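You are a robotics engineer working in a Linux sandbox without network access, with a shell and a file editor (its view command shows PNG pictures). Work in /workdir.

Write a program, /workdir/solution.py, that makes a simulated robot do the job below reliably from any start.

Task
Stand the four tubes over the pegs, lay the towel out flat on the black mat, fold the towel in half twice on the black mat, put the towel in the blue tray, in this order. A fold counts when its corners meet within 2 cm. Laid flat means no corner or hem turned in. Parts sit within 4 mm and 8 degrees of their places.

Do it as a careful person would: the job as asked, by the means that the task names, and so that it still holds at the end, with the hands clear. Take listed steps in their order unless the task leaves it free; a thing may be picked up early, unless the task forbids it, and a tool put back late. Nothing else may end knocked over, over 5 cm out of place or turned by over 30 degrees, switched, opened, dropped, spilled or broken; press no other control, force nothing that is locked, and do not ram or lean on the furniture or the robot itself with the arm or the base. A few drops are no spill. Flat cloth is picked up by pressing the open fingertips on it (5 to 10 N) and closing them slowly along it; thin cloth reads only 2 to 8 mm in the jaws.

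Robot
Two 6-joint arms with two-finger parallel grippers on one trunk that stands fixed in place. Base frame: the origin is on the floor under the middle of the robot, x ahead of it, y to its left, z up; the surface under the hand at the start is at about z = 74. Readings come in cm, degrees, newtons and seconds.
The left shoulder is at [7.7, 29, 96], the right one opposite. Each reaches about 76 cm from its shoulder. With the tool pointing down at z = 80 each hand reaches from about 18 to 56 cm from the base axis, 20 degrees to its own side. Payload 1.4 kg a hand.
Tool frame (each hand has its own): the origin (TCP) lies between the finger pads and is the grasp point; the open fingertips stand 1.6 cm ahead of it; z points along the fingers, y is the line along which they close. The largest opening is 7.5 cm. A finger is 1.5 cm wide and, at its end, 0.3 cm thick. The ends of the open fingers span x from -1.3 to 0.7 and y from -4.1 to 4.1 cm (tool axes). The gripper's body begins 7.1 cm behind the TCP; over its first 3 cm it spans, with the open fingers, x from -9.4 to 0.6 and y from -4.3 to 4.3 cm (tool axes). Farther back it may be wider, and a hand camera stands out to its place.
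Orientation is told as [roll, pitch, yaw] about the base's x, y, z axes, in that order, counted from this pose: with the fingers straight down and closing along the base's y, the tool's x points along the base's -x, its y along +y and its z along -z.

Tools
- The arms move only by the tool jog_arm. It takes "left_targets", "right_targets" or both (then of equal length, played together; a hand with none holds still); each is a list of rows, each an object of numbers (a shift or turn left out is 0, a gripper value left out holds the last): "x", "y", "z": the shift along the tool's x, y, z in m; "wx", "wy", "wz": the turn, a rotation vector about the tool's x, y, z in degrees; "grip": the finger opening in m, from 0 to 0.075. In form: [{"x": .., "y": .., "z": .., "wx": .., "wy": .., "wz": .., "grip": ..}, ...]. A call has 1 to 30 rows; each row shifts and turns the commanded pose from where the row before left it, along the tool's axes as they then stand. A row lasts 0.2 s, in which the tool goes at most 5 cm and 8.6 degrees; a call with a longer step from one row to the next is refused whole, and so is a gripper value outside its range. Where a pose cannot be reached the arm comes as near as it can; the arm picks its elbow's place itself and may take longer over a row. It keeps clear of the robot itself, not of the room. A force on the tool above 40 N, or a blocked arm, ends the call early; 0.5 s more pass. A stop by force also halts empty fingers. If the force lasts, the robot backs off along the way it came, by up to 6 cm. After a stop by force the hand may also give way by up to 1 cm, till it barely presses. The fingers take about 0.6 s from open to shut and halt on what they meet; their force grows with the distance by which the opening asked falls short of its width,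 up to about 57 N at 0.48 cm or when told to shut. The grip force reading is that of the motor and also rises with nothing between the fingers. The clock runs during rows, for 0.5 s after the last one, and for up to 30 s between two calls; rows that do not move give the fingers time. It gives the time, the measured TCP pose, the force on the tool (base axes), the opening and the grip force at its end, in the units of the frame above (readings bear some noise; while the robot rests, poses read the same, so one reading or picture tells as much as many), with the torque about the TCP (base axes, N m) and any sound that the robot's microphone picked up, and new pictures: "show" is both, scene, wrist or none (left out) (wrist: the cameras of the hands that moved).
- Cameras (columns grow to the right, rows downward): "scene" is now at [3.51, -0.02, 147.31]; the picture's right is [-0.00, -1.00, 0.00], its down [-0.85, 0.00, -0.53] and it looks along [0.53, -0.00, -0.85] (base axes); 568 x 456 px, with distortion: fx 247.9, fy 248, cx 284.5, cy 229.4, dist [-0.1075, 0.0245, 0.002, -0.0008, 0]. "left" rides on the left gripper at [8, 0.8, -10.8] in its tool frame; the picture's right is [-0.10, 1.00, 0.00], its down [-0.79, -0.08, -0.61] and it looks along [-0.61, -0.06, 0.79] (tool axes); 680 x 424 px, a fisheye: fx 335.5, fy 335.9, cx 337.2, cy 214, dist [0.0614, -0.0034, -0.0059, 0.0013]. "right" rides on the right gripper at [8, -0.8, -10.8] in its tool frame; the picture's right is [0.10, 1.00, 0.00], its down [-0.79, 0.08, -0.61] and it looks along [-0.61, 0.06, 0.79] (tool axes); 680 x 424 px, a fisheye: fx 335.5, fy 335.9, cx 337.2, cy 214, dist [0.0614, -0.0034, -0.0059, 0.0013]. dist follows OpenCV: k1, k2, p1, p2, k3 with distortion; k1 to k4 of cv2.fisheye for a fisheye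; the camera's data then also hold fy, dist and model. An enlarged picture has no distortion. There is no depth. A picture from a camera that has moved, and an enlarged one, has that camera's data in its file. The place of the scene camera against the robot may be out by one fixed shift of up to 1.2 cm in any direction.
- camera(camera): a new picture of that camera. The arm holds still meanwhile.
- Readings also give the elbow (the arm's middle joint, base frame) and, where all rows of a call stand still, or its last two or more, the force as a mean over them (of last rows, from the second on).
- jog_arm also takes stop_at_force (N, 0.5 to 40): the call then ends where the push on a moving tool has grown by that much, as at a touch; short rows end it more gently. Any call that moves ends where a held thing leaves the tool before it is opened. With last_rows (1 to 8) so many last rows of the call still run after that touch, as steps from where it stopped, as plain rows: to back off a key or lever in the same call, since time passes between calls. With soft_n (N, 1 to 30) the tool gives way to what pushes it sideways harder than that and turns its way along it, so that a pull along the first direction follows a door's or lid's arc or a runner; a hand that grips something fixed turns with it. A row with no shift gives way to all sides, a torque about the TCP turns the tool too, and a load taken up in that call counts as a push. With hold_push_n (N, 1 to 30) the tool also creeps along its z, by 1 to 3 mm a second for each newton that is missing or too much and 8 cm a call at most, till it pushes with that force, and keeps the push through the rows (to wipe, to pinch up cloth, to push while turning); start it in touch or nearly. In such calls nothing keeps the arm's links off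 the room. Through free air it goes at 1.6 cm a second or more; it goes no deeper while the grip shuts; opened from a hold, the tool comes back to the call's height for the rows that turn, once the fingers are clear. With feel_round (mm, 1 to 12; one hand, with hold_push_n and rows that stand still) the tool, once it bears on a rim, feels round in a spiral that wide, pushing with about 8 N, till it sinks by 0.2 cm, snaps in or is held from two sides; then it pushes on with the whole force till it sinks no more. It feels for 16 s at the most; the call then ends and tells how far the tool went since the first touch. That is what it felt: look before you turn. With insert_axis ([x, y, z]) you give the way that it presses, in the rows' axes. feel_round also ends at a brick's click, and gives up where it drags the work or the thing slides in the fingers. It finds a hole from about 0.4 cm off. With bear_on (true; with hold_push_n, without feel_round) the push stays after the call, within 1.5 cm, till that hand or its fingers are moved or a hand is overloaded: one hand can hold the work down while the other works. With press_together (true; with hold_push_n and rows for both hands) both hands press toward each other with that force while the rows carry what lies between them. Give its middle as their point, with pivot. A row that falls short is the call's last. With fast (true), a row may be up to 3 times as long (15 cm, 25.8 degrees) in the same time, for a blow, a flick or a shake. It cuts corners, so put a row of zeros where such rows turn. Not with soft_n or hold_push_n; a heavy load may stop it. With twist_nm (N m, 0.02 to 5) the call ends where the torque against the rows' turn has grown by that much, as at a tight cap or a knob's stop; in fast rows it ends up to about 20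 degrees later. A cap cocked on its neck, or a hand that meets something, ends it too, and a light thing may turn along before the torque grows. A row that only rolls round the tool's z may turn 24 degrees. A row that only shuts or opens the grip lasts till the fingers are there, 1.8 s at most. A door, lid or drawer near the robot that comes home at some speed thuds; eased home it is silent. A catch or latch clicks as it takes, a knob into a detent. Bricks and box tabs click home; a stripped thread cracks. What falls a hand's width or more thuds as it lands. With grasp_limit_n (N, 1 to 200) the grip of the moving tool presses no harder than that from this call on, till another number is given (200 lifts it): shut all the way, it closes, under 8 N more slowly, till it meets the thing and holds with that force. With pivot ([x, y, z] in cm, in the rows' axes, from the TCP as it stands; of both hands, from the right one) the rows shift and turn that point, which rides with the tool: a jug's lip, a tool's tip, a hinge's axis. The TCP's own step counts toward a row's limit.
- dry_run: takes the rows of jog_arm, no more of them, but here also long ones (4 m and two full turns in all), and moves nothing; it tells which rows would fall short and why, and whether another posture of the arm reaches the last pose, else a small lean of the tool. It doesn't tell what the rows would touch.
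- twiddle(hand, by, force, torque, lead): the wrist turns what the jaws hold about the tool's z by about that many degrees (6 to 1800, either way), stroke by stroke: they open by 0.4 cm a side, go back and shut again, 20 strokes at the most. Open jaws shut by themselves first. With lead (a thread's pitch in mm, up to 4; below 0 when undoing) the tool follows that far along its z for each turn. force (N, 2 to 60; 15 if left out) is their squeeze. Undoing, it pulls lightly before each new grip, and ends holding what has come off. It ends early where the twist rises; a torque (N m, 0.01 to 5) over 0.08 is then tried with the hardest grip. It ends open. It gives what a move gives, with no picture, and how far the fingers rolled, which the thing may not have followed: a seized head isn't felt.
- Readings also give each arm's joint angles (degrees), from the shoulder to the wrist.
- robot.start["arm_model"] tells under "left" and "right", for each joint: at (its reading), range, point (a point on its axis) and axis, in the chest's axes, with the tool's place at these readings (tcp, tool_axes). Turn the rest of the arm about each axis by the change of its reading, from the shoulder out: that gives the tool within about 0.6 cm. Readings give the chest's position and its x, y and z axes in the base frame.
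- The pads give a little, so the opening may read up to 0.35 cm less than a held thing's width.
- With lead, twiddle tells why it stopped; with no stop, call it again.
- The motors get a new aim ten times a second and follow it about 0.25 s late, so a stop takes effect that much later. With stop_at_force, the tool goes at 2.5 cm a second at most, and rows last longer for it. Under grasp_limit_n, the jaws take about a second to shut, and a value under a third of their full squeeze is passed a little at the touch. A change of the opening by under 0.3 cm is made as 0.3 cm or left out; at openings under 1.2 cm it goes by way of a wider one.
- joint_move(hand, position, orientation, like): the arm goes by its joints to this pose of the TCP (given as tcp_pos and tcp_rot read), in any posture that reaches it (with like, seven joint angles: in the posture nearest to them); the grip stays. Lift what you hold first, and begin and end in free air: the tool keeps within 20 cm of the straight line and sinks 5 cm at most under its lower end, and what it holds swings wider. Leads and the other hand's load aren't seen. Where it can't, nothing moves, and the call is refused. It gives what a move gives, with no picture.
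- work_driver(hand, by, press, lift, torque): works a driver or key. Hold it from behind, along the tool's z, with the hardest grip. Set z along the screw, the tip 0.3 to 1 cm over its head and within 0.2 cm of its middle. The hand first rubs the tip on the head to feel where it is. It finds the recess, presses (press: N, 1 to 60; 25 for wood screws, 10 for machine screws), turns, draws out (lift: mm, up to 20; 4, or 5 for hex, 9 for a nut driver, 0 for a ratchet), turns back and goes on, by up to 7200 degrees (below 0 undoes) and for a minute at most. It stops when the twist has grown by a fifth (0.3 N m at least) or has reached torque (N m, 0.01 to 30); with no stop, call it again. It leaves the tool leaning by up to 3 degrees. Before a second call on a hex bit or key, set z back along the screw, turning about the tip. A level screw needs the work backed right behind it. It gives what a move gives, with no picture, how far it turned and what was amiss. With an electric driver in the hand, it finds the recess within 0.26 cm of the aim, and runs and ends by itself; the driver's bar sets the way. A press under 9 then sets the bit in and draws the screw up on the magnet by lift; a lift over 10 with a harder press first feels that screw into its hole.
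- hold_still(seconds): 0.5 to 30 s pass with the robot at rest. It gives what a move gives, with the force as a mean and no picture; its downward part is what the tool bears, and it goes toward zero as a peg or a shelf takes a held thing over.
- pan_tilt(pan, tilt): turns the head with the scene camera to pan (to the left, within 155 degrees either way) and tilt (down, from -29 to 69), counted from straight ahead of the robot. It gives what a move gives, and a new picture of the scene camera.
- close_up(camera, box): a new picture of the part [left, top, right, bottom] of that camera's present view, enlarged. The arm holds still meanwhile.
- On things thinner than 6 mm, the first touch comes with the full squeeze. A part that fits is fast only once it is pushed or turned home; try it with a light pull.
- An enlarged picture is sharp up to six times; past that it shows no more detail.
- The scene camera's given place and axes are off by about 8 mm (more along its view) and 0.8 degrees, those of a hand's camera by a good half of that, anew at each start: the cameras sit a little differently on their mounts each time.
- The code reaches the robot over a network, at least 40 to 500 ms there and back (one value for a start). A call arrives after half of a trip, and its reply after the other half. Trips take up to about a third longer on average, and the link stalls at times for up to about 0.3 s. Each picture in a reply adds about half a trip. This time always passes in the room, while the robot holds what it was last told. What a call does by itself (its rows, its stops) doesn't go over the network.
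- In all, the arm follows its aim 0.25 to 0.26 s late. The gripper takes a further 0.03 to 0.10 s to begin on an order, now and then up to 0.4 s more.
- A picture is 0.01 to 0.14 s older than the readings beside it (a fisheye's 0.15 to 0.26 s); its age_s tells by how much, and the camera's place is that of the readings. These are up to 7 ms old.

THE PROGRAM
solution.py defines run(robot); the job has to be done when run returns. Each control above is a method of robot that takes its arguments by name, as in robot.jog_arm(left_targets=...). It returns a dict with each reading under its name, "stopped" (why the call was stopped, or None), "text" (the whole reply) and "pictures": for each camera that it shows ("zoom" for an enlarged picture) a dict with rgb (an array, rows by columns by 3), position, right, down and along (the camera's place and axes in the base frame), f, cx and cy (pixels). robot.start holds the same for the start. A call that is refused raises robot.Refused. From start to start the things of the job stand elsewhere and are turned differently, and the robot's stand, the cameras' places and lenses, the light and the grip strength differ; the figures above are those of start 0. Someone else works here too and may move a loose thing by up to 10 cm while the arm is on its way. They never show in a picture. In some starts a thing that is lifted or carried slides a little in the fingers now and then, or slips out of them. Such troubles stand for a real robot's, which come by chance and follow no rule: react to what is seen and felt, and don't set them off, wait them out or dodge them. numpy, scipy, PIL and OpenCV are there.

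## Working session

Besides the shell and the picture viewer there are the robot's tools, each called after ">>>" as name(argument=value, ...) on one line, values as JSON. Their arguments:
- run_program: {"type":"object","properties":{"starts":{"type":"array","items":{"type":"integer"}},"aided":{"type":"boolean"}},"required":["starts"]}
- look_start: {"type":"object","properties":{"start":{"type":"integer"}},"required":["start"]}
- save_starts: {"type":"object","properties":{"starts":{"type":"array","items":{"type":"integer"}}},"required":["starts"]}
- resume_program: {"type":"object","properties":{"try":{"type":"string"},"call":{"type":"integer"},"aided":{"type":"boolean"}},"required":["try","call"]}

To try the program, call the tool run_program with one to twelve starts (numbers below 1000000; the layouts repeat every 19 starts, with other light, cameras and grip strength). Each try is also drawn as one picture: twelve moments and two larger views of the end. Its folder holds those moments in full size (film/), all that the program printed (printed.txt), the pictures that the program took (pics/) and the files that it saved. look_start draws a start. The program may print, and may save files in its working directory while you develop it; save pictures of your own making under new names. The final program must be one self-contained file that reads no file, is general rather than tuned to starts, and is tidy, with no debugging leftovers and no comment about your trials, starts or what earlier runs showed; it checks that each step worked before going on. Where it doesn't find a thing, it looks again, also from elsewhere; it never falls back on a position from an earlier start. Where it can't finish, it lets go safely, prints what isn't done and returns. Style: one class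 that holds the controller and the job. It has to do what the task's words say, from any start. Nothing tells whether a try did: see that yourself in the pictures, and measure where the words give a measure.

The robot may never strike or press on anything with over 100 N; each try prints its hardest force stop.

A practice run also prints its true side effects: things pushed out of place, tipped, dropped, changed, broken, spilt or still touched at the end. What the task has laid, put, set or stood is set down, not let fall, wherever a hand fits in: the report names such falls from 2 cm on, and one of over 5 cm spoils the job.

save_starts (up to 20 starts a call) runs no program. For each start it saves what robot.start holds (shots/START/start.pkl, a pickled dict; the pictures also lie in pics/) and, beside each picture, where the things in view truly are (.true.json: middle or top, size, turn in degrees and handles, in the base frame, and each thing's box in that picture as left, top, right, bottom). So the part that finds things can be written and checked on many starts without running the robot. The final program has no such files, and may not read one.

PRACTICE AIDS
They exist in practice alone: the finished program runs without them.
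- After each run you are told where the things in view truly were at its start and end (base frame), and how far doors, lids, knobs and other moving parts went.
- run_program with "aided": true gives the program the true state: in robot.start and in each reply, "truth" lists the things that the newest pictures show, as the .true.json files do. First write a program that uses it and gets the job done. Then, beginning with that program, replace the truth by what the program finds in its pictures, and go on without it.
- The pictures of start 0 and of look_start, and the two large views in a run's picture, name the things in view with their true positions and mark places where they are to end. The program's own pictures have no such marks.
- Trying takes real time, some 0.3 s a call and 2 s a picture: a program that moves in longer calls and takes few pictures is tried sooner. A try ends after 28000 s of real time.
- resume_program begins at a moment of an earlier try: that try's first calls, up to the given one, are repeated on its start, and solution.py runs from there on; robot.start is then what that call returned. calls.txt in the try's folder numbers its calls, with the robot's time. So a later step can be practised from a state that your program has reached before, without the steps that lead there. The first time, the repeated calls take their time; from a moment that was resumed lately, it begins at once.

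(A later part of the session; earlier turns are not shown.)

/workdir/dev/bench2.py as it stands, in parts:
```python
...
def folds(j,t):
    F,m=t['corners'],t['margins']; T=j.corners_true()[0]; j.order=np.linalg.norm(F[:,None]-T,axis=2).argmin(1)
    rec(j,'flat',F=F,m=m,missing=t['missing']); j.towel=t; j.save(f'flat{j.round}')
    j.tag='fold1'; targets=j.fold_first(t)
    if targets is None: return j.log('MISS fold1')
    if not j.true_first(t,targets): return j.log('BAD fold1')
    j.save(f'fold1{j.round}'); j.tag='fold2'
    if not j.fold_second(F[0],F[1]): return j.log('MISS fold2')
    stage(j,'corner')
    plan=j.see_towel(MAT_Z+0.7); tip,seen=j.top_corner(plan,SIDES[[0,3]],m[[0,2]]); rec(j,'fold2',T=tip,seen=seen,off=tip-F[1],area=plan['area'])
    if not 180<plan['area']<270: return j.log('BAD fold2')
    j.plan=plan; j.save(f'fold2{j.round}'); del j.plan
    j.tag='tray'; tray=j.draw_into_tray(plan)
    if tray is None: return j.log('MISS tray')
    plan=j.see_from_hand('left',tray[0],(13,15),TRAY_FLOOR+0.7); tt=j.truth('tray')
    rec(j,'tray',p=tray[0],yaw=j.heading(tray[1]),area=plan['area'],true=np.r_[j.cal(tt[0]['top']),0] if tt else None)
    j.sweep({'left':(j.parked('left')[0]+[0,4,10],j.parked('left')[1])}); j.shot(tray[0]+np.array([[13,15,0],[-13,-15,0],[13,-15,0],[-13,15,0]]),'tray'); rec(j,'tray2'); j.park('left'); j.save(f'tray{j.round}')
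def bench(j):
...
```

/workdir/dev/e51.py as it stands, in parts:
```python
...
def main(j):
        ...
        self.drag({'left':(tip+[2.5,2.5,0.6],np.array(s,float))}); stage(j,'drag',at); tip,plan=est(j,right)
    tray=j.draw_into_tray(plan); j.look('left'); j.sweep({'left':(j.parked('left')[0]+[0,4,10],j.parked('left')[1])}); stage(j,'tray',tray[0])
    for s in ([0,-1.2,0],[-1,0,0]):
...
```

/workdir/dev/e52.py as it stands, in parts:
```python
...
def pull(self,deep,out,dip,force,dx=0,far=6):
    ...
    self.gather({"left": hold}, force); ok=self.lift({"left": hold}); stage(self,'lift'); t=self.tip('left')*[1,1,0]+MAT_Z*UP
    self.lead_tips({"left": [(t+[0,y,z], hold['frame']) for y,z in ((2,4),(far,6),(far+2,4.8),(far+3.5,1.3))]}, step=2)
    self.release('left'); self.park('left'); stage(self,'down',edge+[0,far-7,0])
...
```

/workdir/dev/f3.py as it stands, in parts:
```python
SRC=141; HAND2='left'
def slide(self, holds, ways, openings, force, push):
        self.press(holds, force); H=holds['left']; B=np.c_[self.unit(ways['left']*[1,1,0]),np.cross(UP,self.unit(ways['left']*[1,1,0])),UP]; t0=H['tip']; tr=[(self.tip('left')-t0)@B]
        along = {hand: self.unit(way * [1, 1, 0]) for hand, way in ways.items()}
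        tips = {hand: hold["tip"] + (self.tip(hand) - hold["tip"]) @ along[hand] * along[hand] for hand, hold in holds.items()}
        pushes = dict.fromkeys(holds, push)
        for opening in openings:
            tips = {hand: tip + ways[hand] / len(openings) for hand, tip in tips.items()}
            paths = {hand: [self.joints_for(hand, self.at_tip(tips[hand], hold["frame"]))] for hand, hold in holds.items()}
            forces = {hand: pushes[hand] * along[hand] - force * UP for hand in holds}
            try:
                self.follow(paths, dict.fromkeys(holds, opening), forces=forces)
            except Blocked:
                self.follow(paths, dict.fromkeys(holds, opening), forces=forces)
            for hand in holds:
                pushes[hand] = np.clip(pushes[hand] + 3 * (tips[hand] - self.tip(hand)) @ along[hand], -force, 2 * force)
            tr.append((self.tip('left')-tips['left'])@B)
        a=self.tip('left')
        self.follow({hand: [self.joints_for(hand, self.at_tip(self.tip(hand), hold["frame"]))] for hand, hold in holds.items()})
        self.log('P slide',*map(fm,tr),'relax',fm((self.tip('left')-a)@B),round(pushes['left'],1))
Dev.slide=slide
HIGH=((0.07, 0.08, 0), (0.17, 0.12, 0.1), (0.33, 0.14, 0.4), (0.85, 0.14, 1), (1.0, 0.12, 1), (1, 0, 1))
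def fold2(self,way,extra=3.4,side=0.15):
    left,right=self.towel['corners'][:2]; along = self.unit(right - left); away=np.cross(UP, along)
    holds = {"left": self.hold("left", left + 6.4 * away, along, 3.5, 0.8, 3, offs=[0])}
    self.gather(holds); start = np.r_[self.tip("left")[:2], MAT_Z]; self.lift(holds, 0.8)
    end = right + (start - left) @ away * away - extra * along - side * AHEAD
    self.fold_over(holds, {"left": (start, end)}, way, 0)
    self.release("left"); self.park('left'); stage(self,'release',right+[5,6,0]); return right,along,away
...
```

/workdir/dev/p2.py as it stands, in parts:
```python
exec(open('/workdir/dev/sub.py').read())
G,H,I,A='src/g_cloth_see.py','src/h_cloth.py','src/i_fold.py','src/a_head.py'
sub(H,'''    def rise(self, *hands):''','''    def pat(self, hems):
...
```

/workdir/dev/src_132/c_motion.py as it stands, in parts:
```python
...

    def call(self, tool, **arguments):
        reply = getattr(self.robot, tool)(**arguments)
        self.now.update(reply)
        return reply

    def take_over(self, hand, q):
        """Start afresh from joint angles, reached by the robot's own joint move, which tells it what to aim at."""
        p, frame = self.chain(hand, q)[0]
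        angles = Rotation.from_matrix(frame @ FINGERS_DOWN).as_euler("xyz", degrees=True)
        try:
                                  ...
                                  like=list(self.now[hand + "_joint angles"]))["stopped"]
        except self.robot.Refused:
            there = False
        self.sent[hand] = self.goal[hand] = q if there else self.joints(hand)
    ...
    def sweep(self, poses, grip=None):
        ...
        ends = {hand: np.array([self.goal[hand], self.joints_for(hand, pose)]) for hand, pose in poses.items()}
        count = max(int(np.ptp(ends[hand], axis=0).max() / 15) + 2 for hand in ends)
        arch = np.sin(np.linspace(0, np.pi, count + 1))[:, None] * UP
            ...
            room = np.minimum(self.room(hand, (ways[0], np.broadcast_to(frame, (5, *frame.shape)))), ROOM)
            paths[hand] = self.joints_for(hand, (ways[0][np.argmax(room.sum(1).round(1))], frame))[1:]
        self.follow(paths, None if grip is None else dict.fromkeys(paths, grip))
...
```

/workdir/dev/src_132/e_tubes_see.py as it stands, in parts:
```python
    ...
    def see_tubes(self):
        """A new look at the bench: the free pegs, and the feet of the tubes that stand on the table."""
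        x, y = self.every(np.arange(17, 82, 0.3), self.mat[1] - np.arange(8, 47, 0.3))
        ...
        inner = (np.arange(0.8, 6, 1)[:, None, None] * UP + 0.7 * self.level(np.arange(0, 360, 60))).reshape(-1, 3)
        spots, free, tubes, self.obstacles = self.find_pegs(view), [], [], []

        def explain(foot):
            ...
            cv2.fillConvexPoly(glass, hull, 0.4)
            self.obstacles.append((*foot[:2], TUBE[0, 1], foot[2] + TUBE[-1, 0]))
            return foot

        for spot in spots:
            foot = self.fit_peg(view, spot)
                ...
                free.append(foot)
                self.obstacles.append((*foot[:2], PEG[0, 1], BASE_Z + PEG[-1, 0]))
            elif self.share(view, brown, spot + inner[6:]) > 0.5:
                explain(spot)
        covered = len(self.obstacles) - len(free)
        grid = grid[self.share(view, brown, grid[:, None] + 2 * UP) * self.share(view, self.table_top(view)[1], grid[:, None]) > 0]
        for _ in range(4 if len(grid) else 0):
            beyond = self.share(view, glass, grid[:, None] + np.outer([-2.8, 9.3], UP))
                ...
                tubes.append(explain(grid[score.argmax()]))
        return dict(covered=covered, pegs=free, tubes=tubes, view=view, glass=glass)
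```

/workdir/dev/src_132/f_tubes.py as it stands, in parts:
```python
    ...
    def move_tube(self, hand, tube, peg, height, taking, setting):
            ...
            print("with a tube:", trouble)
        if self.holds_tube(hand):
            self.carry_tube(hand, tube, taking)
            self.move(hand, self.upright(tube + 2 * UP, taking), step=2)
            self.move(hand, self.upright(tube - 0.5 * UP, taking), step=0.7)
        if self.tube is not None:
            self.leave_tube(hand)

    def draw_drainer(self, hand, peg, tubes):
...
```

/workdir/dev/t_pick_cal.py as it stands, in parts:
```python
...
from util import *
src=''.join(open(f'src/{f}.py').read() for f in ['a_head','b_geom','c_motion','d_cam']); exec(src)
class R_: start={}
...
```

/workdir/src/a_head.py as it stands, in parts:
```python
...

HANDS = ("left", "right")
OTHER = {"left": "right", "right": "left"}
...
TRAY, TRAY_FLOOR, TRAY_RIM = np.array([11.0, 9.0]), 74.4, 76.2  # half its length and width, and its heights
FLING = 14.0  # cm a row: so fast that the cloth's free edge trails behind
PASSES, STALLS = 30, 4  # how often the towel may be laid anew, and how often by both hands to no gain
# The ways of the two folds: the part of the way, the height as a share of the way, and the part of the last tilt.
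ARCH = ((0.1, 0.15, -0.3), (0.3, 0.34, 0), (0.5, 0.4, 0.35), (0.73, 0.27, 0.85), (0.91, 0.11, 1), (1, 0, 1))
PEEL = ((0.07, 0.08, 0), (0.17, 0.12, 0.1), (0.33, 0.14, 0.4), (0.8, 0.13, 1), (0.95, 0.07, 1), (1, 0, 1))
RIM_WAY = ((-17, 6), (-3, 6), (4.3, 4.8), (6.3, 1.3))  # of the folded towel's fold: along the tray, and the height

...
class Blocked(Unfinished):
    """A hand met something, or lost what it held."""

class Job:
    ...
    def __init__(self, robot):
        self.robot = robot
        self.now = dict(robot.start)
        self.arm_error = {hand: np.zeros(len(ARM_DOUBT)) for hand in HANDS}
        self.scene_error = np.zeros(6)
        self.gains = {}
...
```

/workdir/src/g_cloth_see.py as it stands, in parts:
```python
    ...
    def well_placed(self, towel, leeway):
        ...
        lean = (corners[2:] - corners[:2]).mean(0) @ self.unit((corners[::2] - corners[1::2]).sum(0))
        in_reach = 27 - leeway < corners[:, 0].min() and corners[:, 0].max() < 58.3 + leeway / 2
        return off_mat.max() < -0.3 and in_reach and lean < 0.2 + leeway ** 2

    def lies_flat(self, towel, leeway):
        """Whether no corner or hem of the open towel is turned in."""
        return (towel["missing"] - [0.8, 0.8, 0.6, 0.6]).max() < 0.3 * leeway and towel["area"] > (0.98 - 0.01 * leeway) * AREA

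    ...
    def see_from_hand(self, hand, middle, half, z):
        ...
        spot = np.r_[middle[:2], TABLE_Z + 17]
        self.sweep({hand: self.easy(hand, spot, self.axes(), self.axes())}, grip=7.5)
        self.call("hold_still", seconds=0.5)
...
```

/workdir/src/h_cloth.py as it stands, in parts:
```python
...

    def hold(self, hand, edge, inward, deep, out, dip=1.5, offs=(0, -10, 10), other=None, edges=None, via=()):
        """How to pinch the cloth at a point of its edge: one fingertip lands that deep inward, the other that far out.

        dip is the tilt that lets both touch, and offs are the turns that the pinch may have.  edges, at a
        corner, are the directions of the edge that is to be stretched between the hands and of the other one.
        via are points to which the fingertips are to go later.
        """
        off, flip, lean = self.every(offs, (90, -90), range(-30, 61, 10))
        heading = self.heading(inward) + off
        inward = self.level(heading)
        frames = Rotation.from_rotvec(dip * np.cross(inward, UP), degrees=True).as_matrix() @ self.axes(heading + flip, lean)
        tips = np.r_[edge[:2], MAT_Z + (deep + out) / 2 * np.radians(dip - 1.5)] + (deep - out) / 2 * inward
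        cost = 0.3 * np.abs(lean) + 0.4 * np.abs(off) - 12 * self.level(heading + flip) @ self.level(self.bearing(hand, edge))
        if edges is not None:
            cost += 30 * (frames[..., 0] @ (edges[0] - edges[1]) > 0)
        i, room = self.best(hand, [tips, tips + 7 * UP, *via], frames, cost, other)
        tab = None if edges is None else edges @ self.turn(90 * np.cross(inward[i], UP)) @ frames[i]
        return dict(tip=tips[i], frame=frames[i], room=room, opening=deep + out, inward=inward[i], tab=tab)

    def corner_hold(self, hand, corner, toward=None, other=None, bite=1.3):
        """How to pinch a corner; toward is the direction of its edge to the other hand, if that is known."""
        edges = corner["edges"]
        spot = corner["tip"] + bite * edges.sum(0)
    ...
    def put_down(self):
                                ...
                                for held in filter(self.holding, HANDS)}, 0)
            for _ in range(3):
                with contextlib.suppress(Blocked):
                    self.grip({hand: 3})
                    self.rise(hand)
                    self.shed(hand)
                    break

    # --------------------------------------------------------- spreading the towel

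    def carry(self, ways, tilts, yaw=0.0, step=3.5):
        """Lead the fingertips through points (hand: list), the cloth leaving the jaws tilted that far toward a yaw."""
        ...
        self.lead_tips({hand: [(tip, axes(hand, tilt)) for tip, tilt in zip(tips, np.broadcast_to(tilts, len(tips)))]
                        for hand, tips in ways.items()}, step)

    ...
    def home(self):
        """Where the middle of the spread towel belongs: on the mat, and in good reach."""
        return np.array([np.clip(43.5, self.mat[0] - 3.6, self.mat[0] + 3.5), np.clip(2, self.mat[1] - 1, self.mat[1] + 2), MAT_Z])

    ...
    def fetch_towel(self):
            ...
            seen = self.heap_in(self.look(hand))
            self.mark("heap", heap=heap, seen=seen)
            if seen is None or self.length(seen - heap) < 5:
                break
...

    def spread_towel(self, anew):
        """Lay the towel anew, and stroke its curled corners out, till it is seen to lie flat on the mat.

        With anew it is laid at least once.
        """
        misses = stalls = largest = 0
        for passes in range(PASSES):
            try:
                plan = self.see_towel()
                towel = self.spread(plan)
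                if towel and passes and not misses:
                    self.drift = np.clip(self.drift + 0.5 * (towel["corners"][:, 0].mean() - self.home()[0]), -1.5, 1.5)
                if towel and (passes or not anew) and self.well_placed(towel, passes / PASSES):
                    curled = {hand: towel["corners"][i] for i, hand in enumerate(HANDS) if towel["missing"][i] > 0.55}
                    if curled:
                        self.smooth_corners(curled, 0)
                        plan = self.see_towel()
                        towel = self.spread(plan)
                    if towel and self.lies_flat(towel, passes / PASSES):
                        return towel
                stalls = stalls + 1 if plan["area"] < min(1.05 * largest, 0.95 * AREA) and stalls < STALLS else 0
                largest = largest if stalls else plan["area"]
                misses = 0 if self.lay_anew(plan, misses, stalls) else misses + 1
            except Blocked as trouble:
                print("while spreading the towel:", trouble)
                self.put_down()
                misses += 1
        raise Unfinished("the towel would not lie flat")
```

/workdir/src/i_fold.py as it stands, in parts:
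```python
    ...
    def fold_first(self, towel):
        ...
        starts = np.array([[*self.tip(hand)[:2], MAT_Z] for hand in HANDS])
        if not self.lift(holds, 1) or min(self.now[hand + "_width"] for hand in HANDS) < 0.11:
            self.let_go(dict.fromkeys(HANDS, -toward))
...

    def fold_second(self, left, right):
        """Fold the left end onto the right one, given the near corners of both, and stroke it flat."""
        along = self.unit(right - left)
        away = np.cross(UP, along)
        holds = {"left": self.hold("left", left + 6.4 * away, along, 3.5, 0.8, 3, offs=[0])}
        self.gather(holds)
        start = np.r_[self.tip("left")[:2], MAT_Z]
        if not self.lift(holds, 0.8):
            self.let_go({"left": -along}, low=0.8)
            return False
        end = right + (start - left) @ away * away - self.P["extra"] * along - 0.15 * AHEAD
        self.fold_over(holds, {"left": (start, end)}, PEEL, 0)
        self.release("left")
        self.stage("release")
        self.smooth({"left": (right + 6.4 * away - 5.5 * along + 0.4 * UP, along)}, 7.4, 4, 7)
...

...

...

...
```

```bash
cd /workdir; cat > dev/t71.py <<'E'
exec(open('/workdir/dev/off.py').read())
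for run,n in (('141_start145','flat0'),('141_start153','flat0'),('141_start154','flat0'),('141_start154','flat1'),('141_start151','flat1')):
    j=job(run,n); t=j.towel; near,far=t['corners'][:2],t['corners'][2:]
    toward, along = j.unit((near - far).sum(0)), j.unit(far[1] - far[0])
    for hand,corner in zip(HANDS,far):
        h=j.hold(hand, corner + 1.5 * SIDE[hand] * along, toward, 2.7, 0.9, offs=[0])
        print(run,n,hand,h['tip'],h['room'].round(1),j.joints_for(hand,j.at_tip(h['tip'],h['frame'])).round(),j.joints_for(hand,j.at_tip(h['tip']+7*UP,h['frame'])).round(),h['frame'][:,2],h['frame'][:,0])
        if h['room']<1:
          for flip in (90,-90):
            for lean in range(-30,61,10):
                F=j.axes(j.heading(toward)+flip,lean); print('   ',flip,lean,j.joints_for(hand,j.at_tip(h['tip'],F)).round(),[j.room(hand,j.at_tip(h['tip']+z*UP,F)).round(1) for z in (0,3,7)])
E
python3 dev/t71.py
```

```text
141_start145 flat0 left [56.11  7.59 74.3 ] 0.1 [-10.  80.  35.  65. -32. -94.] [-10.  75.  29.  75. -32. -94.] [-0.08 -0.49 -0.87] [-0.08 -0.86  0.5 ]
    90 -30 [-36.  83.  -1.  84.  24.  58.] [np.float64(-10.0), np.float64(-10.1), np.float64(-10.4)]
    90 -20 [-34.  81.   6.  80.  16.  62.] [np.float64(-7.7), np.float64(-7.8), np.float64(-8.4)]
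    90 -10 [-31.  79.  12.  77.   7.  66.] [np.float64(-5.5), np.float64(-5.8), np.float64(-6.4)]
    90 0 [-28.  78.  18.  73.  -2.  69.] [np.float64(-3.6), np.float64(-3.9), np.float64(-4.7)]
    90 10 [-25.  77.  23.  71. -11.  72.] [np.float64(-2.0), np.float64(-2.3), np.float64(-3.1)]
    90 20 [-22.  77.  27.  68. -21.  74.] [np.float64(-0.6), np.float64(-1.0), np.float64(-1.8)]
    90 30 [-18.  76.  33.  64. -31.  77.] [np.float64(1.5), np.float64(0.1), np.float64(-0.6)]
    90 40 [-15.  74.  42.  58. -41.  79.] [np.float64(2.0), np.float64(3.3), np.float64(0.8)]
    90 50 [-12.  74.  45.  55. -51.  81.] [np.float64(-0.5), np.float64(2.5), np.float64(3.4)]
    90 60 [-10.  76.  46.  53. -62.  84.] [np.float64(-3.1), np.float64(-0.1), np.float64(3.9)]
    -90 -30 [-10.  78.  41.  60. -32. -94.] [np.float64(3.1), np.float64(3.8), np.float64(2.5)]
    -90 -20 [-13.  77.  38.  64. -22. -96.] [np.float64(3.1), np.float64(2.4), np.float64(0.1)]
    -90 -10 [-16.  79.  30.  70. -12. -99.] [np.float64(0.5), np.float64(-0.0), np.float64(-0.7)]
    -90 0 [ -19.   78.   27.   74.   -2. -102.] [np.float64(-0.7), np.float64(-1.1), np.float64(-1.8)]
    -90 10 [ -23.   77.   23.   77.    8. -106.] [np.float64(-2.1), np.float64(-2.4), np.float64(-3.2)]
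    -90 20 [ -26.   78.   18.   81.   17. -110.] [np.float64(-3.7), np.float64(-4.1), np.float64(-4.9)]
    -90 30 [ -29.   79.   12.   86.   25. -115.] [np.float64(-5.8), np.float64(-6.1), np.float64(-6.8)]
    -90 40 [ -32.   80.    5.   91.   33. -121.] [np.float64(-8.1), np.float64(-8.4), np.float64(-9.0)]
    -90 50 [ -34.   82.   -4.   98.   41. -128.] [np.float64(-10.9), np.float64(-11.0), np.float64(-11.4)]
    -90 60 [ -36.   85.  -13.  107.   47. -138.] [np.float64(-14.0), np.float64(-13.9), np.float64(-14.1)]
141_start145 flat0 right [ 53.89 -22.31  74.3 ] 4.7 [ 14.  65.  55.  62.   0. -71.] [ 14.  60.  48.  74.   0. -71.] [-0.03  0.   -1.  ] [-0.11 -0.99 -0.  ]
141_start153 flat0 left [56.22  7.73 74.3 ] 3.5 [ -14.   72.   46.   56.  -19. -100.] [ -14.   67.   39.   67.  -19. -100.] [-0.05 -0.34 -0.94] [-0.07 -0.94  0.34]
141_start153 flat0 right [ 54.12 -22.25  74.3 ] 2.2 [ 14.  70.  46.  67.   0. -72.] [ 14.  67.  36.  80.   0. -72.] [-0.03  0.   -1.  ] [-0.08 -1.   -0.  ]
141_start154 flat0 left [57.35 14.07 74.3 ] 0.2 [ -4.  80.  36.  67. -30. -92.] [ -4.  75.  30.  78. -30. -92.] [-0.06 -0.5  -0.87] [-0.04 -0.86  0.5 ]
    90 -30 [-30.  83.   7.  83.  26.  58.] [np.float64(-7.4), np.float64(-7.5), np.float64(-7.8)]
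    90 -20 [-28.  81.  13.  79.  18.  62.] [np.float64(-5.3), np.float64(-5.5), np.float64(-6.1)]
    90 -10 [-25.  79.  18.  76.   9.  66.] [np.float64(-3.5), np.float64(-3.8), np.float64(-4.5)]
    90 0 [-22.  78.  23.  74.  -0.  69.] [np.float64(-2.0), np.float64(-2.3), np.float64(-3.1)]
    90 10 [-19.  77.  27.  72. -10.  72.] [np.float64(-0.7), np.float64(-1.1), np.float64(-1.9)]
    90 20 [-16.  76.  33.  68. -20.  75.] [np.float64(1.3), np.float64(-0.1), np.float64(-0.9)]
    90 30 [-12.  73.  41.  63. -30.  78.] [np.float64(3.8), np.float64(2.7), np.float64(-0.1)]
    90 40 [ -9.  72.  44.  61. -40.  81.] [np.float64(2.0), np.float64(4.1), np.float64(1.9)]
    90 50 [ -6.  74.  44.  61. -50.  85.] [np.float64(-0.5), np.float64(2.5), np.float64(2.8)]
    90 60 [ -3.  79.  40.  64. -60.  89.] [np.float64(-3.1), np.float64(-0.1), np.float64(2.2)]
    -90 -30 [ -4.  77.  41.  63. -30. -92.] [np.float64(3.1), np.float64(3.9), np.float64(2.6)]
    -90 -20 [ -7.  75.  42.  64. -20. -95.] [np.float64(4.3), np.float64(3.7), np.float64(1.7)]
    -90 -10 [-10.  74.  39.  67. -10. -98.] [np.float64(3.3), np.float64(2.3), np.float64(-0.1)]
    -90 0 [ -13.   77.   32.   73.   -0. -102.] [np.float64(0.9), np.float64(-0.1), np.float64(-0.9)]
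    -90 10 [ -17.   78.   27.   77.    9. -105.] [np.float64(-0.8), np.float64(-1.1), np.float64(-1.9)]
    -90 20 [ -20.   78.   23.   80.   19. -109.] [np.float64(-2.1), np.float64(-2.4), np.float64(-3.2)]
    -90 30 [ -23.   79.   18.   84.   28. -114.] [np.float64(-3.7), np.float64(-4.1), np.float64(-4.8)]
    -90 40 [ -26.   80.   12.   89.   36. -120.] [np.float64(-5.8), np.float64(-6.0), np.float64(-6.6)]
    -90 50 [ -29.   82.    4.   96.   44. -128.] [np.float64(-8.2), np.float64(-8.3), np.float64(-8.8)]
    -90 60 [ -31.   85.   -4.  105.   50. -138.] [np.float64(-11.1), np.float64(-11.0), np.float64(-11.2)]
141_start154 flat0 right [ 56.09 -15.49  74.3 ] 4.4 [  9.  67.  51.  58.  30. -72.] [  9.  63.  43.  70.  30. -72.] [ 0.01  0.5  -0.87] [-0.07 -0.86 -0.5 ]
141_start154 flat1 left [56.47 15.43 74.3 ] 2.5 [ -8.  71.  46.  65. -10. -99.] [ -8.  68.  36.  77. -10. -99.] [-0.03 -0.17 -0.98] [-0.03 -0.98  0.17]
141_start154 flat1 right [ 56.39 -14.57  74.3 ] 2.4 [ 10.  70.  46.  62.  30. -73.] [ 10.  67.  36.  74.  30. -73.] [-0.01  0.5  -0.87] [-0.04 -0.87 -0.5 ]
141_start151 flat1 left [52.7  16.06 74.3 ] 4.0 [-21.  67.  51.  64.  -3.  70.] [-21.  63.  43.  76.  -3.  70.] [-0.03  0.   -1.  ] [ 0.07  1.   -0.  ]
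141_start151 flat1 right [ 51.99 -14.3   74.3 ] 2.3 [ 22.  70.  46.  67.   1. -62.] [ 22.  67.  36.  80.   1. -62.] [-0.03  0.   -1.  ] [-0.07 -1.   -0.  ]
```

```bash
cd /workdir; cp -r src dev/src_146; cat > dev/ed147.py <<'E'
exec(open('/workdir/dev/sub.py').read())
A,B,C,D,E_,F,G,H,I=[f'/workdir/src/{n}.py' for n in ('a_head','b_geom','c_motion','d_cam','e_tubes_see','f_tubes','g_cloth_see','h_cloth','i_fold')]
sub(A,'(0.8, 0.13, 1), (0.95, 0.07, 1), (1, 0, 1))','(0.85, 0.14, 1), (1, 0.12, 1), (1, 0, 1))')
sub(A,'(4.3, 4.8), (6.3, 1.3))','(5.3, 4.8), (7.3, 1.3))')
sub(A,'PASSES, STALLS = 30, 4  #','ROUNDS = 6  # how often the towel may be spread and folded\nPASSES, STALLS = 30, 4  #')
sub(A,'HANDS = ("left", "right")','STEPS = ("stand the tubes over the pegs", "lay the towel out flat", "fold it twice", "put it in the tray")\nHANDS = ("left", "right")')
sub(A,'        self.now = dict(robot.start)\n','        self.now = dict(robot.start)\n        self.done = 0  # of the STEPS\n')
method(B,'room','''
    def clearance(self, pose):
        """How far a hand at poses stays from the things that stand on the table, but for one between its fingers."""
        skin = self.carried(pose, np.r_[HAND_SKIN, FINGER_SKIN])
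        gaps = [np.full(skin.shape[:-2], 99.0)]
        for x, y, radius, top in self.obstacles:
            apart = np.maximum(self.length(skin[..., :2] - [x, y]) - radius, skin[..., 2] - top).min(-1)
            gaps.append(np.where(self.length(pose[0][..., :2] - [x, y]) < 1.5, 99, apart))
        return np.min(gaps, axis=0)

    def room(self, hand, pose, other=None):
        """How far, in cm, the arm at poses stays from its limits, the robot, the wall and what is on the table.

        other is the pose of the other hand, where that one matters.
        """
        q = self.joints_for(hand, pose)
        balls = self.balls(hand, q)
        plate = np.hypot(np.maximum(balls[..., :4, 0] - PLATE_EDGE[0], 0), balls[..., :4, 2] - PLATE_EDGE[1])
        rooms = [np.minimum(q - JOINT_LOW, JOINT_HIGH - q).min(-1) / 3,
                 (plate - PLATE_EDGE[2] - BALL_SIZES[:4]).min(-1),
                 self.gap(balls[..., :4, :], balls[..., 8:, :], BALL_SIZES[:4], BALL_SIZES[8:]),
                 (self.wall - balls[..., 1] - BALL_SIZES).min(-1),
                 self.carried(pose, HAND_SKIN)[..., 2].min(-1) - TABLE_Z,
                 self.clearance(pose)]
        if other is not None:
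            rooms.append(self.gap(balls, self.balls(OTHER[hand], self.joints_for(OTHER[hand], other))))
        return np.min(rooms, axis=0)
''')
method(B,'easy','''
    def easy(self, hand, tip, frame, before, other=None, berth=ROOM):
        """The fingertips at a point, with axes that have room and are near to the given ones and to the pose before.

        On the way there the hand gives what stands on the table that wide a berth.
        """
        frames = frame @ self.nudges
        cost = self.angle_between(frame, frames) + 0.5 * self.angle_between(before[1], frames)
        turns, ends = self.turn_between(before[1], frames), self.at_tip(tip, frames)[0]
        for part in (1 / 3, 2 / 3, 1):
            pose = before[0] + part * (ends - before[0]), before[1] @ Rotation.from_rotvec(part * turns, degrees=True).as_matrix()
            wanted = berth - (1 - part) * max(berth - self.clearance(before), 0)
            cost += 12 * np.maximum(wanted - self.clearance(pose), 0)
        return self.at_tip(tip, frames[self.best(hand, [tip], frames, cost, other)[0]])
''')
method(C,'call','''
    def call(self, tool, **arguments):
        try:
            reply = getattr(self.robot, tool)(**arguments)
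        except self.robot.Refused as refusal:
            raise Blocked(f"{tool} was refused: {refusal}") from refusal
        self.now.update(reply)
        return reply
''')
sub(C,'        except self.robot.Refused:\n            there','        except Blocked:\n            there')
sub(C,'count = max(int(np.ptp(ends[hand], axis=0).max() / 15) + 2 for hand in ends)','count = 3 * max(int(np.ptp(ends[hand], axis=0).max() / 15) + 2 for hand in ends)')
sub(C,'frame))[1:]','frame))[3::3]')
sub(A,'"""A hand met something, or lost what it held."""','"""A hand met something, lost what it held, or could not go where it was sent."""')
# tubes
sub(E_,'''        spots, free, tubes, self.obstacles = self.find_pegs(view), [], [], []
''','''        free, tubes, obstacles = [], [], []
''')
sub(E_,'            self.obstacles.append((*foot[:2], TUBE','            obstacles.append((*foot[:2], TUBE')
sub(E_,'for spot in spots:','for spot in self.find_pegs(view):')
sub(E_,'                self.obstacles.append((*foot[:2], PEG','                obstacles.append((*foot[:2], PEG')
sub(E_,'len(self.obstacles) - len(free)','len(obstacles) - len(free)')
sub(E_,'range(4 if len(grid) else 0)','range(4 if free and len(grid) else 0)')
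sub(E_,'        return dict(covered=covered, pegs=free, tubes=tubes, view=view, glass=glass)','''        if covered == 4 or free and tubes:
            self.obstacles = obstacles
        return dict(covered=covered, pegs=free, tubes=tubes)''')
sub(E_,'"""A new look at the bench: the free pegs, and the feet of the tubes that stand on the table."""','''"""A new look at the bench: how many pegs are covered, the free ones, and the tubes that stand on the table.

        All of them are kept clear of from then on.
        """''')
sub(F,'''        if self.holds_tube(hand):
            self.carry_tube(hand, tube, taking)
            self.move(hand, self.upright(tube + 2 * UP, taking), step=2)
            self.move(hand, self.upright(tube - 0.5 * UP, taking), step=0.7)
        if self.tube is not None:
            self.leave_tube(hand)
''','''        for _ in range(3):
            with contextlib.suppress(Blocked):
                if self.holds_tube(hand):
                    self.carry_tube(hand, tube, taking)
                    self.move(hand, self.upright(tube + 2 * UP, taking), step=2)
                    self.move(hand, self.upright(tube - 0.5 * UP, taking), step=0.7)
                if self.tube is not None:
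                    self.leave_tube(hand)
                return
''')
sub(G,'self.easy(hand, spot, self.axes(), self.axes())','self.easy(hand, spot, self.axes(), self.at_tip(spot, self.axes()))')
# cloth
method(H,'hold','''
    def hold(self, hand, edge, inward, deep, out, dip=1.5, offs=(0, -10, 10), other=None, edges=None, via=()):
        """How to pinch the cloth at a point of its edge: one fingertip lands that deep inward, the other that far out.

        dip is the tilt that lets both touch, and offs are the turns that the pinch may have.  edges, at a
        corner, are the directions of the edge that is to be stretched between the hands and of the other one.
        via are points to which the fingertips are to go later, without that tilt.
        """
        off, flip, lean = self.every(offs, (90, -90), range(-30, 61, 10))
        heading = self.heading(inward) + off
        inward, plain = self.level(heading), self.axes(heading + flip, lean)
        frames = Rotation.from_rotvec(dip * np.cross(inward, UP), degrees=True).as_matrix() @ plain
        tips = np.r_[edge[:2], MAT_Z + (deep + out) / 2 * np.radians(dip - 1.5)] + (deep - out) / 2 * inward
        cost = 0.3 * np.abs(lean) + 0.4 * np.abs(off) - 12 * self.level(heading + flip) @ self.level(self.bearing(hand, edge))
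        if edges is not None:
            cost += 30 * (frames[..., 0] @ (edges[0] - edges[1]) > 0)
        for point in via:
            cost += 3 * np.maximum(ROOM - self.room(hand, self.at_tip(point, plain)), 0)
        i, room = self.best(hand, [tips, tips + 6 * UP], frames, cost, other)
        tab = None if edges is None else edges @ self.turn(90 * np.cross(inward[i], UP)) @ frames[i]
        return dict(tip=tips[i], frame=frames[i], plain=plain[i], room=room, opening=deep + out, inward=inward[i], tab=tab)
''')
method(H,'slide','''
    def slide(self, holds, ways, openings, force, push):
        """Press the fingers on and slide them along short ways (hand: vector) while they go through the openings.

        push is the first guess of the force that this takes; it is corrected by how far they get, and they
        press harder if they come off the cloth.
        """
        self.press(holds, force)
        along = {hand: self.unit(way * [1, 1, 0]) for hand, way in ways.items()}
        tips = {hand: hold["tip"] + (self.tip(hand) - hold["tip"]) @ along[hand] * along[hand] for hand, hold in holds.items()}
        touch = {hand: self.tip(hand)[2] - tips[hand][2] for hand in holds}
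        pushes, presses = dict.fromkeys(holds, push), dict.fromkeys(holds, force)
        for opening in openings:
            tips = {hand: tip + ways[hand] / len(openings) for hand, tip in tips.items()}
            paths = {hand: [self.joints_for(hand, self.at_tip(tips[hand], hold["frame"]))] for hand, hold in holds.items()}
            forces = {hand: pushes[hand] * along[hand] - presses[hand] * UP for hand in holds}
            try:
                self.follow(paths, dict.fromkeys(holds, opening), forces=forces)
            except Blocked:  # cloth that shifts between the fingers is taken for lost
                self.follow(paths, dict.fromkeys(holds, opening), forces=forces)
            for hand in holds:
                short = tips[hand] - self.tip(hand)
                pushes[hand] = np.clip(pushes[hand] + 3 * short @ along[hand], -force, 2 * force)
                presses[hand] = min(presses[hand] + 4 * max(-short[2] - touch[hand] - 0.2, 0), 2 * force)
                self.trace(hand, short @ along[hand], -short[2], touch[hand], presses[hand])
        self.follow({hand: [self.joints_for(hand, self.at_tip(self.tip(hand), hold["frame"]))] for hand, hold in holds.items()})
''')
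method(H,'lead_tips','''
    def lead_tips(self, ways, step=3.5, berth=ROOM):
        """Lead fingertips through points with axes near to wanted ones (hand: list of both)."""
        poses = {hand: [self.aim(hand)] for hand in ways}
        for stage in zip(*ways.values()):
            at = {hand: self.at_tip(tip, poses[hand][-1][1]) for hand, (tip, _) in zip(ways, stage)}
            for hand, (tip, frame) in zip(ways, stage):
                at[hand] = self.easy(hand, tip, frame, poses[hand][-1], at.get(OTHER[hand]), berth)
                poses[hand].append(at[hand])
        self.glide({hand: poses[hand][1:] for hand in ways}, step)
''')
sub(H,'for hand, tips in ways.items()}, step)','for hand, tips in ways.items()}, step, 2 * ROOM)')
sub(H,'np.clip(43.5, self.mat[0] - 3.6, self.mat[0] + 3.5), np.clip(2, self.mat[1] - 1, self.mat[1] + 2)','np.clip(43, self.mat[0] - 4, self.mat[0] + 3.5), np.clip(3.5, self.mat[1] - 1, self.mat[1] + 2)')
sub(G,'off_mat.max() < -0.3 and','off_mat.max() < leeway - 0.1 and')
sub(G,'corners[:, 0].max() < 58.3 + leeway / 2','corners[:, 0].max() < 57.8 + 2 * leeway')
sub(G,'[0.8, 0.8, 0.6, 0.6]).max() < 0.3 * leeway','[0.85, 0.85, 0.65, 0.65]).max() < 0.5 * leeway')
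sub(H,'            self.mark("heap", heap=heap, seen=seen)\n','')
method(H,'spread_towel','''
    def spread_towel(self, anew):
        """Lay the towel anew, and stroke its curled corners out, till it is seen to lie flat on the mat.

        With anew it is laid at least once.
        """
        misses = stalls = largest = 0
        for passes in range(PASSES):
            try:
                self.see_tubes()
                plan = self.see_towel()
                towel, leeway = self.spread(plan), passes / PASSES
                if towel and passes and not misses:
                    self.drift = np.clip(self.drift + 0.5 * (towel["corners"][:, 0].mean() - self.home()[0]), -1.5, 1.5)
                    curled = {hand: tip for hand, tip, missing in zip(HANDS, towel["corners"], towel["missing"])
                              if missing > 0.6 and tip[0] > NEAREST - 1}
                    if curled:
                        self.smooth_corners(curled, 0)
                        plan = self.see_towel()
                        towel = self.spread(plan)
                if towel and (passes or not anew) and self.well_placed(towel, leeway) and self.lies_flat(towel, leeway):
                    return towel
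                stalls = stalls + 1 if plan["area"] < min(1.05 * largest, 0.95 * AREA) and stalls < STALLS else 0
                largest = largest if stalls else plan["area"]
                misses = 0 if self.lay_anew(plan, misses, stalls) else misses + 1
            except Blocked as trouble:
                print("while spreading the towel:", trouble)
                self.put_down()
                misses += 1
        raise Unfinished("the towel would not lie flat")
''')
sub(G,'in_reach = 27 - leeway < corners[:, 0].min() and corners[:, 0].max() < 57.8 + 2 * leeway','in_reach = NEAREST - leeway < corners[:, 0].min() and corners[:, 0].max() < FARTHEST + 2 * leeway')
sub(A,'FLING = 14.0','NEAREST, FARTHEST = 27.0, 57.8  # where the hands can work on the towel\nFLING = 14.0')
sub(I,'''        if not self.lift(holds, 1) or min(self.now[hand + "_width"] for hand in HANDS) < 0.11:''','''        if not self.lift(holds, 1) or not all(0.11 < self.now[hand + "_width"] < 1 for hand in HANDS):''')
method(I,'fold_second','''
    def fold_second(self, left, right):
        """Fold the left end onto the right one, given the near corners of both, and stroke it flat."""
        along = self.unit(right - left)
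        away = np.cross(UP, along)
        holds = {"left": self.hold("left", left + 6.4 * away, along, 3.5, 0.8, 3, offs=[0])}
        self.gather(holds)
        start = np.r_[self.tip("left")[:2], MAT_Z]
        if not self.lift(holds, 0.8):
            self.let_go({"left": -along}, low=0.8)
            return False
        end = right + (start - left) @ away * away - self.P["extra"] * along - 0.15 * AHEAD
        self.fold_over(holds, {"left": (start, end)}, PEEL, 0)
        self.release("left")
        self.smooth({"left": (right + 6.4 * away - 5.5 * along + 0.4 * UP, along)}, 7.4, 4, 7)
        for out in self.unit([2 * along - away, along - 1.5 * away])[:self.P["strokes"]]:
            self.smooth({"left": (right - 4.8 * out + 0.5 * UP, out)}, 6.0, 3.5, 5)
        self.park("left")
        return True

    def true_second(self, towel):
        """Shift the uppermost corner till it is seen over the lowest one; gives the plan view, or None if that fails."""
        target = towel["corners"][1] - 0.2 * LEFT
        for tries in range(4):
            plan = self.see_towel(MAT_Z + 0.7)
            tip, seen = self.top_corner(plan, SIDES[[0, 3]], towel["margins"][[0, 2]])
            off = self.length(tip - target)
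            self.mark(f"fold2{tries or ''}", T=tip, seen=seen, off=tip - target, area=plan["area"])
            if not (off < 4 and seen > 0.5 and abs(plan["area"] / AREA - 0.26) < 0.04):
                return None
            if off < 0.5 + 0.15 * tries:
                return plan
            if tries < 3:
                self.drag({"left": (tip + [2.5, 2.5, 0.6], (target - tip) * min(1.4, 2.5 / off))})
        return None
''')
method(I,'draw_into_tray','''
    def draw_into_tray(self, plan, left, right):
        """Pinch the folded towel in the middle of its last fold, and draw it over the rim into the tray.

        left and right are where its near corners lay before that fold.  Gives the tray, or None if the fingers missed.
        """
        def over(way):
            return [middle + far * along + height * UP for far, height in way]

        middle, along = self.find_tray()
        inward = self.unit(right - left)
        points = plan["grid"][plan["cloth"]]
        points = points[np.abs((points - right) @ np.cross(UP, inward) - self.P["across"]) < 1]
        edge = points.mean(0) + ((points - points.mean(0)) @ inward).min() * inward
        hold = self.hold("left", edge, inward, 1.6, 0.6, self.P["dip"], offs=[0], via=over(RIM_WAY))
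        self.gather({"left": hold}, 4)
        if not self.lift({"left": hold}):
            self.let_go({"left": -inward}, low=1.2)
            return None
        frame = self.about(2, self.heading(along) - self.heading(-inward)) @ hold["plain"]
        self.lead_tips({"left": [(self.tip("left") - 3 * inward + 2 * UP, hold["frame"]), (over(RIM_WAY)[0], frame)]}, step=2)
        self.call("hold_still", seconds=0.5)
        middle, along = self.fit_tray(self.look("left")) or (middle, along)
        self.mark("held")
        frame = self.about(2, self.heading(along) - self.heading(-inward)) @ hold["plain"]
        self.lead_tips({"left": [(tip, frame) for tip in over(RIM_WAY)]}, step=2)
        self.release("left")
        return middle, along
''')
E
python3 dev/ed147.py; cat src/*.py | python3 -m pyflakes 2>&1 | head; python3 dev/fake.py
```

```text
python3.13: No module named pyflakes
146 [[50.2, -22.7, 1.3, 82.0], [46.0, -27.2, 1.3, 82.0], [50.4, -31.4, 1.3, 82.0], [54.6, -27.0, 1.3, 82.0]]
{'left': (array([51.51,  7.34, 74.3 ]), array([-0.02,  0.02, -1.  ])), 'right': (array([ 34.19, -11.62,  74.3 ]), array([ 0.1 ,  0.15, -0.98]))}
  <module>/pinch/press/sweep                         skin 8.0 arm 18.1 at [ 33.35 -20.98  87.03] z [ 0.09  0.08 -0.99] x [-0.84 -0.53 -0.12] 0.703125
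  hang/carry/lead_tips/glide                         skin 11.8 arm 15.8 at [ 34.17 -11.82  86.21] z [ 0.02  0.14 -0.99] x [-0.29 -0.95 -0.14] 0.25
  lay/carry/lead_tips/glide                          skin 4.4 arm 16.0 at [ 40.01 -12.28  79.16] z [ 0.38  0.31 -0.87] x [ 0.47 -0.88 -0.11] 0.9791666666666666
  lay/carry/lead_tips/glide                          skin 4.1 arm 15.8 at [ 39.27 -12.62  78.22] z [ 0.44  0.34 -0.83] x [ 0.48 -0.87 -0.1 ] 0.375
  lay/let_go/lead_tips/glide                         skin 5.0 arm 15.6 at [ 38.24 -13.11  77.04] z [ 0.51  0.37 -0.78] x [ 0.49 -0.87 -0.1 ] 0.0
  let_go/shed/lead_tips/glide                        skin 6.1 arm 17.4 at [ 36.15 -16.25  80.11] z [ 0.48  0.35 -0.81] x [ 0.48 -0.87 -0.09] 0.09375
  let_go/shed/park/sweep                             skin 8.7 arm 24.5 at [ 35.09 -21.6   91.8 ] z [ 0.16  0.06 -0.98] x [ 0.12 -0.99 -0.04] 0.14583333333333334
149 [[48.6, -21.9, 1.3, 82.0], [48.5, -28.0, 1.3, 82.0], [54.7, -27.9, 1.3, 82.0], [54.7, -21.9, 1.3, 82.0]]
{'left': (array([51.91, 15.68, 74.3 ]), array([-0.03, -0.  , -1.  ])), 'right': (array([59.77, -7.37, 74.3 ]), array([ 0.42,  0.28, -0.87]))}
  <module>/pinch/press/sweep                         skin 3.2 arm 12.2 at [58.85 -8.79 82.31] z [ 0.41  0.27 -0.87] x [-0.76 -0.43 -0.49] 0.9642857142857143
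  <module>/pinch/press/glide                         skin 2.9 arm 8.4 at [59.11 -7.81 77.09] z [ 0.42  0.28 -0.87] x [-0.75 -0.43 -0.5 ] 0.9375
  <module>/pinch/press/glide                         skin 2.9 arm 7.3 at [59.11 -7.81 77.09] z [ 0.42  0.28 -0.87] x [-0.75 -0.43 -0.5 ] 0.0
  <module>/pinch/press                               skin 2.9 arm 7.3 at [59.11 -7.81 75.69] z [ 0.42  0.28 -0.87] x [-0.75 -0.43 -0.5 ] 0.0
  <module>/lift/glide                                skin 2.9 arm 7.3 at [59.11 -7.81 75.69] z [ 0.42  0.28 -0.87] x [-0.75 -0.43 -0.5 ] 0.0
  hang/carry/lead_tips/glide                         skin 2.5 arm 8.8 at [59.14 -7.85 79.14] z [ 0.43  0.32 -0.85] x [-0.74 -0.42 -0.53] 0.026785714285714284
  lay/carry/lead_tips/glide                          skin 3.6 arm 7.5 at [ 42.25 -11.85  80.73] z [ 0.24  0.44 -0.87] x [ 0.65 -0.73 -0.19] 0.9285714285714286
  lay/carry/lead_tips/glide                          skin 3.7 arm 13.6 at [ 38.93 -13.4   77.36] z [ 0.37  0.39 -0.84] x [ 0.64 -0.76 -0.07] 0.8125
  lay/let_go/lead_tips/glide                         skin 4.2 arm 14.4 at [ 38.64 -13.54  77.13] z [ 0.39  0.4  -0.83] x [ 0.65 -0.76 -0.06] 0.0
  let_go/shed/lead_tips/glide                        skin 6.1 arm 17.3 at [ 36.47 -16.74  79.68] z [ 0.37  0.38 -0.85] x [ 0.64 -0.76 -0.06] 0.05
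  let_go/shed/park/sweep                             skin 8.9 arm 23.4 at [ 36.42 -19.12  92.4 ] z [ 0.  0. -1.] x [ 0.47 -0.88  0.  ] 0.07142857142857142
```

```bash
cd /workdir; cat > dev/bench3.py <<'E'
import json
def layers(j):
    C=j.corners_true()[0]
    return None if C is None or not hasattr(j,'order') else C[j.order][[1,3,2,0]]
def R(x): return None if x is None else np.round(np.nan_to_num(x,nan=99),2).tolist()
def rec(j,tag,**kw):
    L=layers(j); j.log('REC',json.dumps(dict(tag=tag,round=j.round,P=j.P,pic=j.last,L=R(L),**{k:R(v) for k,v in kw.items()})))
Dev.mark=rec
def trace(j,hand,*a): j.__dict__.setdefault('traces',{}).setdefault(hand,[]).append(a)
Dev.trace=trace
_sl=Dev.slide
def slide(j,holds,*a):
    j.traces={}
    try: _sl(j,holds,*a)
    finally:
        for h,t in j.traces.items():
            t=np.array(t); j.log('SLIDE',j.tag,sys._getframe(1).f_code.co_name,h,holds[h]['tip'].round(1),'short',t[:,0].round(1),'z',t[:,1].round(1),'touch',t[0,2].round(2),'press',t[-1,3].round(1),'end',round(j.tip(h)[2]-MAT_Z,2),'elbow',round(j.joints(h)[2]))
Dev.slide=slide
class TimeUp(Exception): pass
_la=Dev.lay_anew
def lay_anew(j,*a):
    if j.now['t']>ABORT: raise TimeUp()
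    j.log('DRIFT',round(float(j.drift),2)); return _la(j,*a)
Dev.lay_anew=lay_anew
def see_tray(j,tray,m,tag):
    j.sweep({'left':(j.parked('left')[0]+[0,4,10],j.parked('left')[1])})
    v=j.shot(tray[0]+np.array([[13,15,0],[-13,-15,0],[13,-15,0],[-13,15,0]]),'tray')
    plan=j.towel_plan(v,tray[0],(13,15),TRAY_FLOOR+0.7,GREY); tt=j.truth('tray')
    tip,seen=j.top_corner(plan,np.array([np.cross(UP,tray[1]),-tray[1]]),m[[0,2]])
    rec(j,tag,p=tray[0],yaw=j.heading(tray[1]),area=plan['area'],T=tip,seen=seen,true=np.r_[j.cal(tt[0]['top']),0] if tt else None); return tip
def folds(j,t):
    F,m=t['corners'],t['margins']; T=j.corners_true()[0]; j.order=np.linalg.norm(F[:,None]-T,axis=2).argmin(1)
    rec(j,'flat',F=F,m=m,missing=t['missing']); j.towel=t; j.save(f'flat{j.round}')
    j.tag='fold1'; targets=j.fold_first(t)
    if targets is None: j.log('MISS fold1'); return False
    if not j.true_first(t,targets): j.log('BAD fold1'); return True
    j.save(f'fold1{j.round}'); j.tag='fold2'
    if not j.fold_second(F[0],F[1]): j.log('MISS fold2'); return True
    plan=j.true_second(t)
    if plan is None: j.log('BAD fold2')
    j.pat({'left':(F[1]+[0.2,0,0],j.unit(-AHEAD-LEFT))}); j.park('left')
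    plan=j.see_towel(MAT_Z+0.7); tip,seen=j.top_corner(plan,SIDES[[0,3]],m[[0,2]]); rec(j,'pat',T=tip,seen=seen,off=tip-F[1]+0.2*LEFT,area=plan['area'])
    if not 180<plan['area']<270: return True
    j.plan=plan; j.save(f'fold2{j.round}'); del j.plan
    j.tag='tray'; tray=j.draw_into_tray(plan,F[0],F[1])
    if tray is None:
        j.log('MISS tray'); plan=j.see_towel(MAT_Z+0.7); rec(j,'missed'); tray=j.draw_into_tray(plan,F[0],F[1])
        if tray is None: j.log('MISS tray'); return True
    tip=see_tray(j,tray,m,'tray'); j.tray=tray; j.save(f'tray{j.round}'); L=layers(j)
    if L is not None and np.isfinite(tip).all():
        off=(L[3]-L[:3].mean(0))*[1,1,0]
        if 1<j.length(off)<4:
            j.drag({'left':(tip+[2.5,2.5,0.7],-1.4*off)}); see_tray(j,tray,m,'tray2')
    j.park('left'); return True
def bench(j):
    j.P=params(j.no); j.round=0; j.calibrate(); j.look('scene'); j.corners_true(); j.save('cal')
    j.stand_tubes(); j.save('tubes'); anew=False
    while j.now['t']<UNTIL:
        j.P=params(j.no+5*j.round)
        try: j.tag='see'; anew=folds(j,j.spread_towel(anew))
        except Blocked: j.put_down(); anew=True
        except TimeUp: break
        j.round+=1
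UNTIL=1080; ABORT=1330
def params(n): return dict(bias=0.1,short=(2.1,2.9),targets=(-0.7,0.4),extra=(3.5,4.0)[n%2],strokes=(1,2)[n//2%2],dip=(19,25)[(n+n//2)%2],across=(6.4,7.2)[n//4%2])
main=bench
E
dev/build.sh dev/bench3.py
```

```text
(no output)
```

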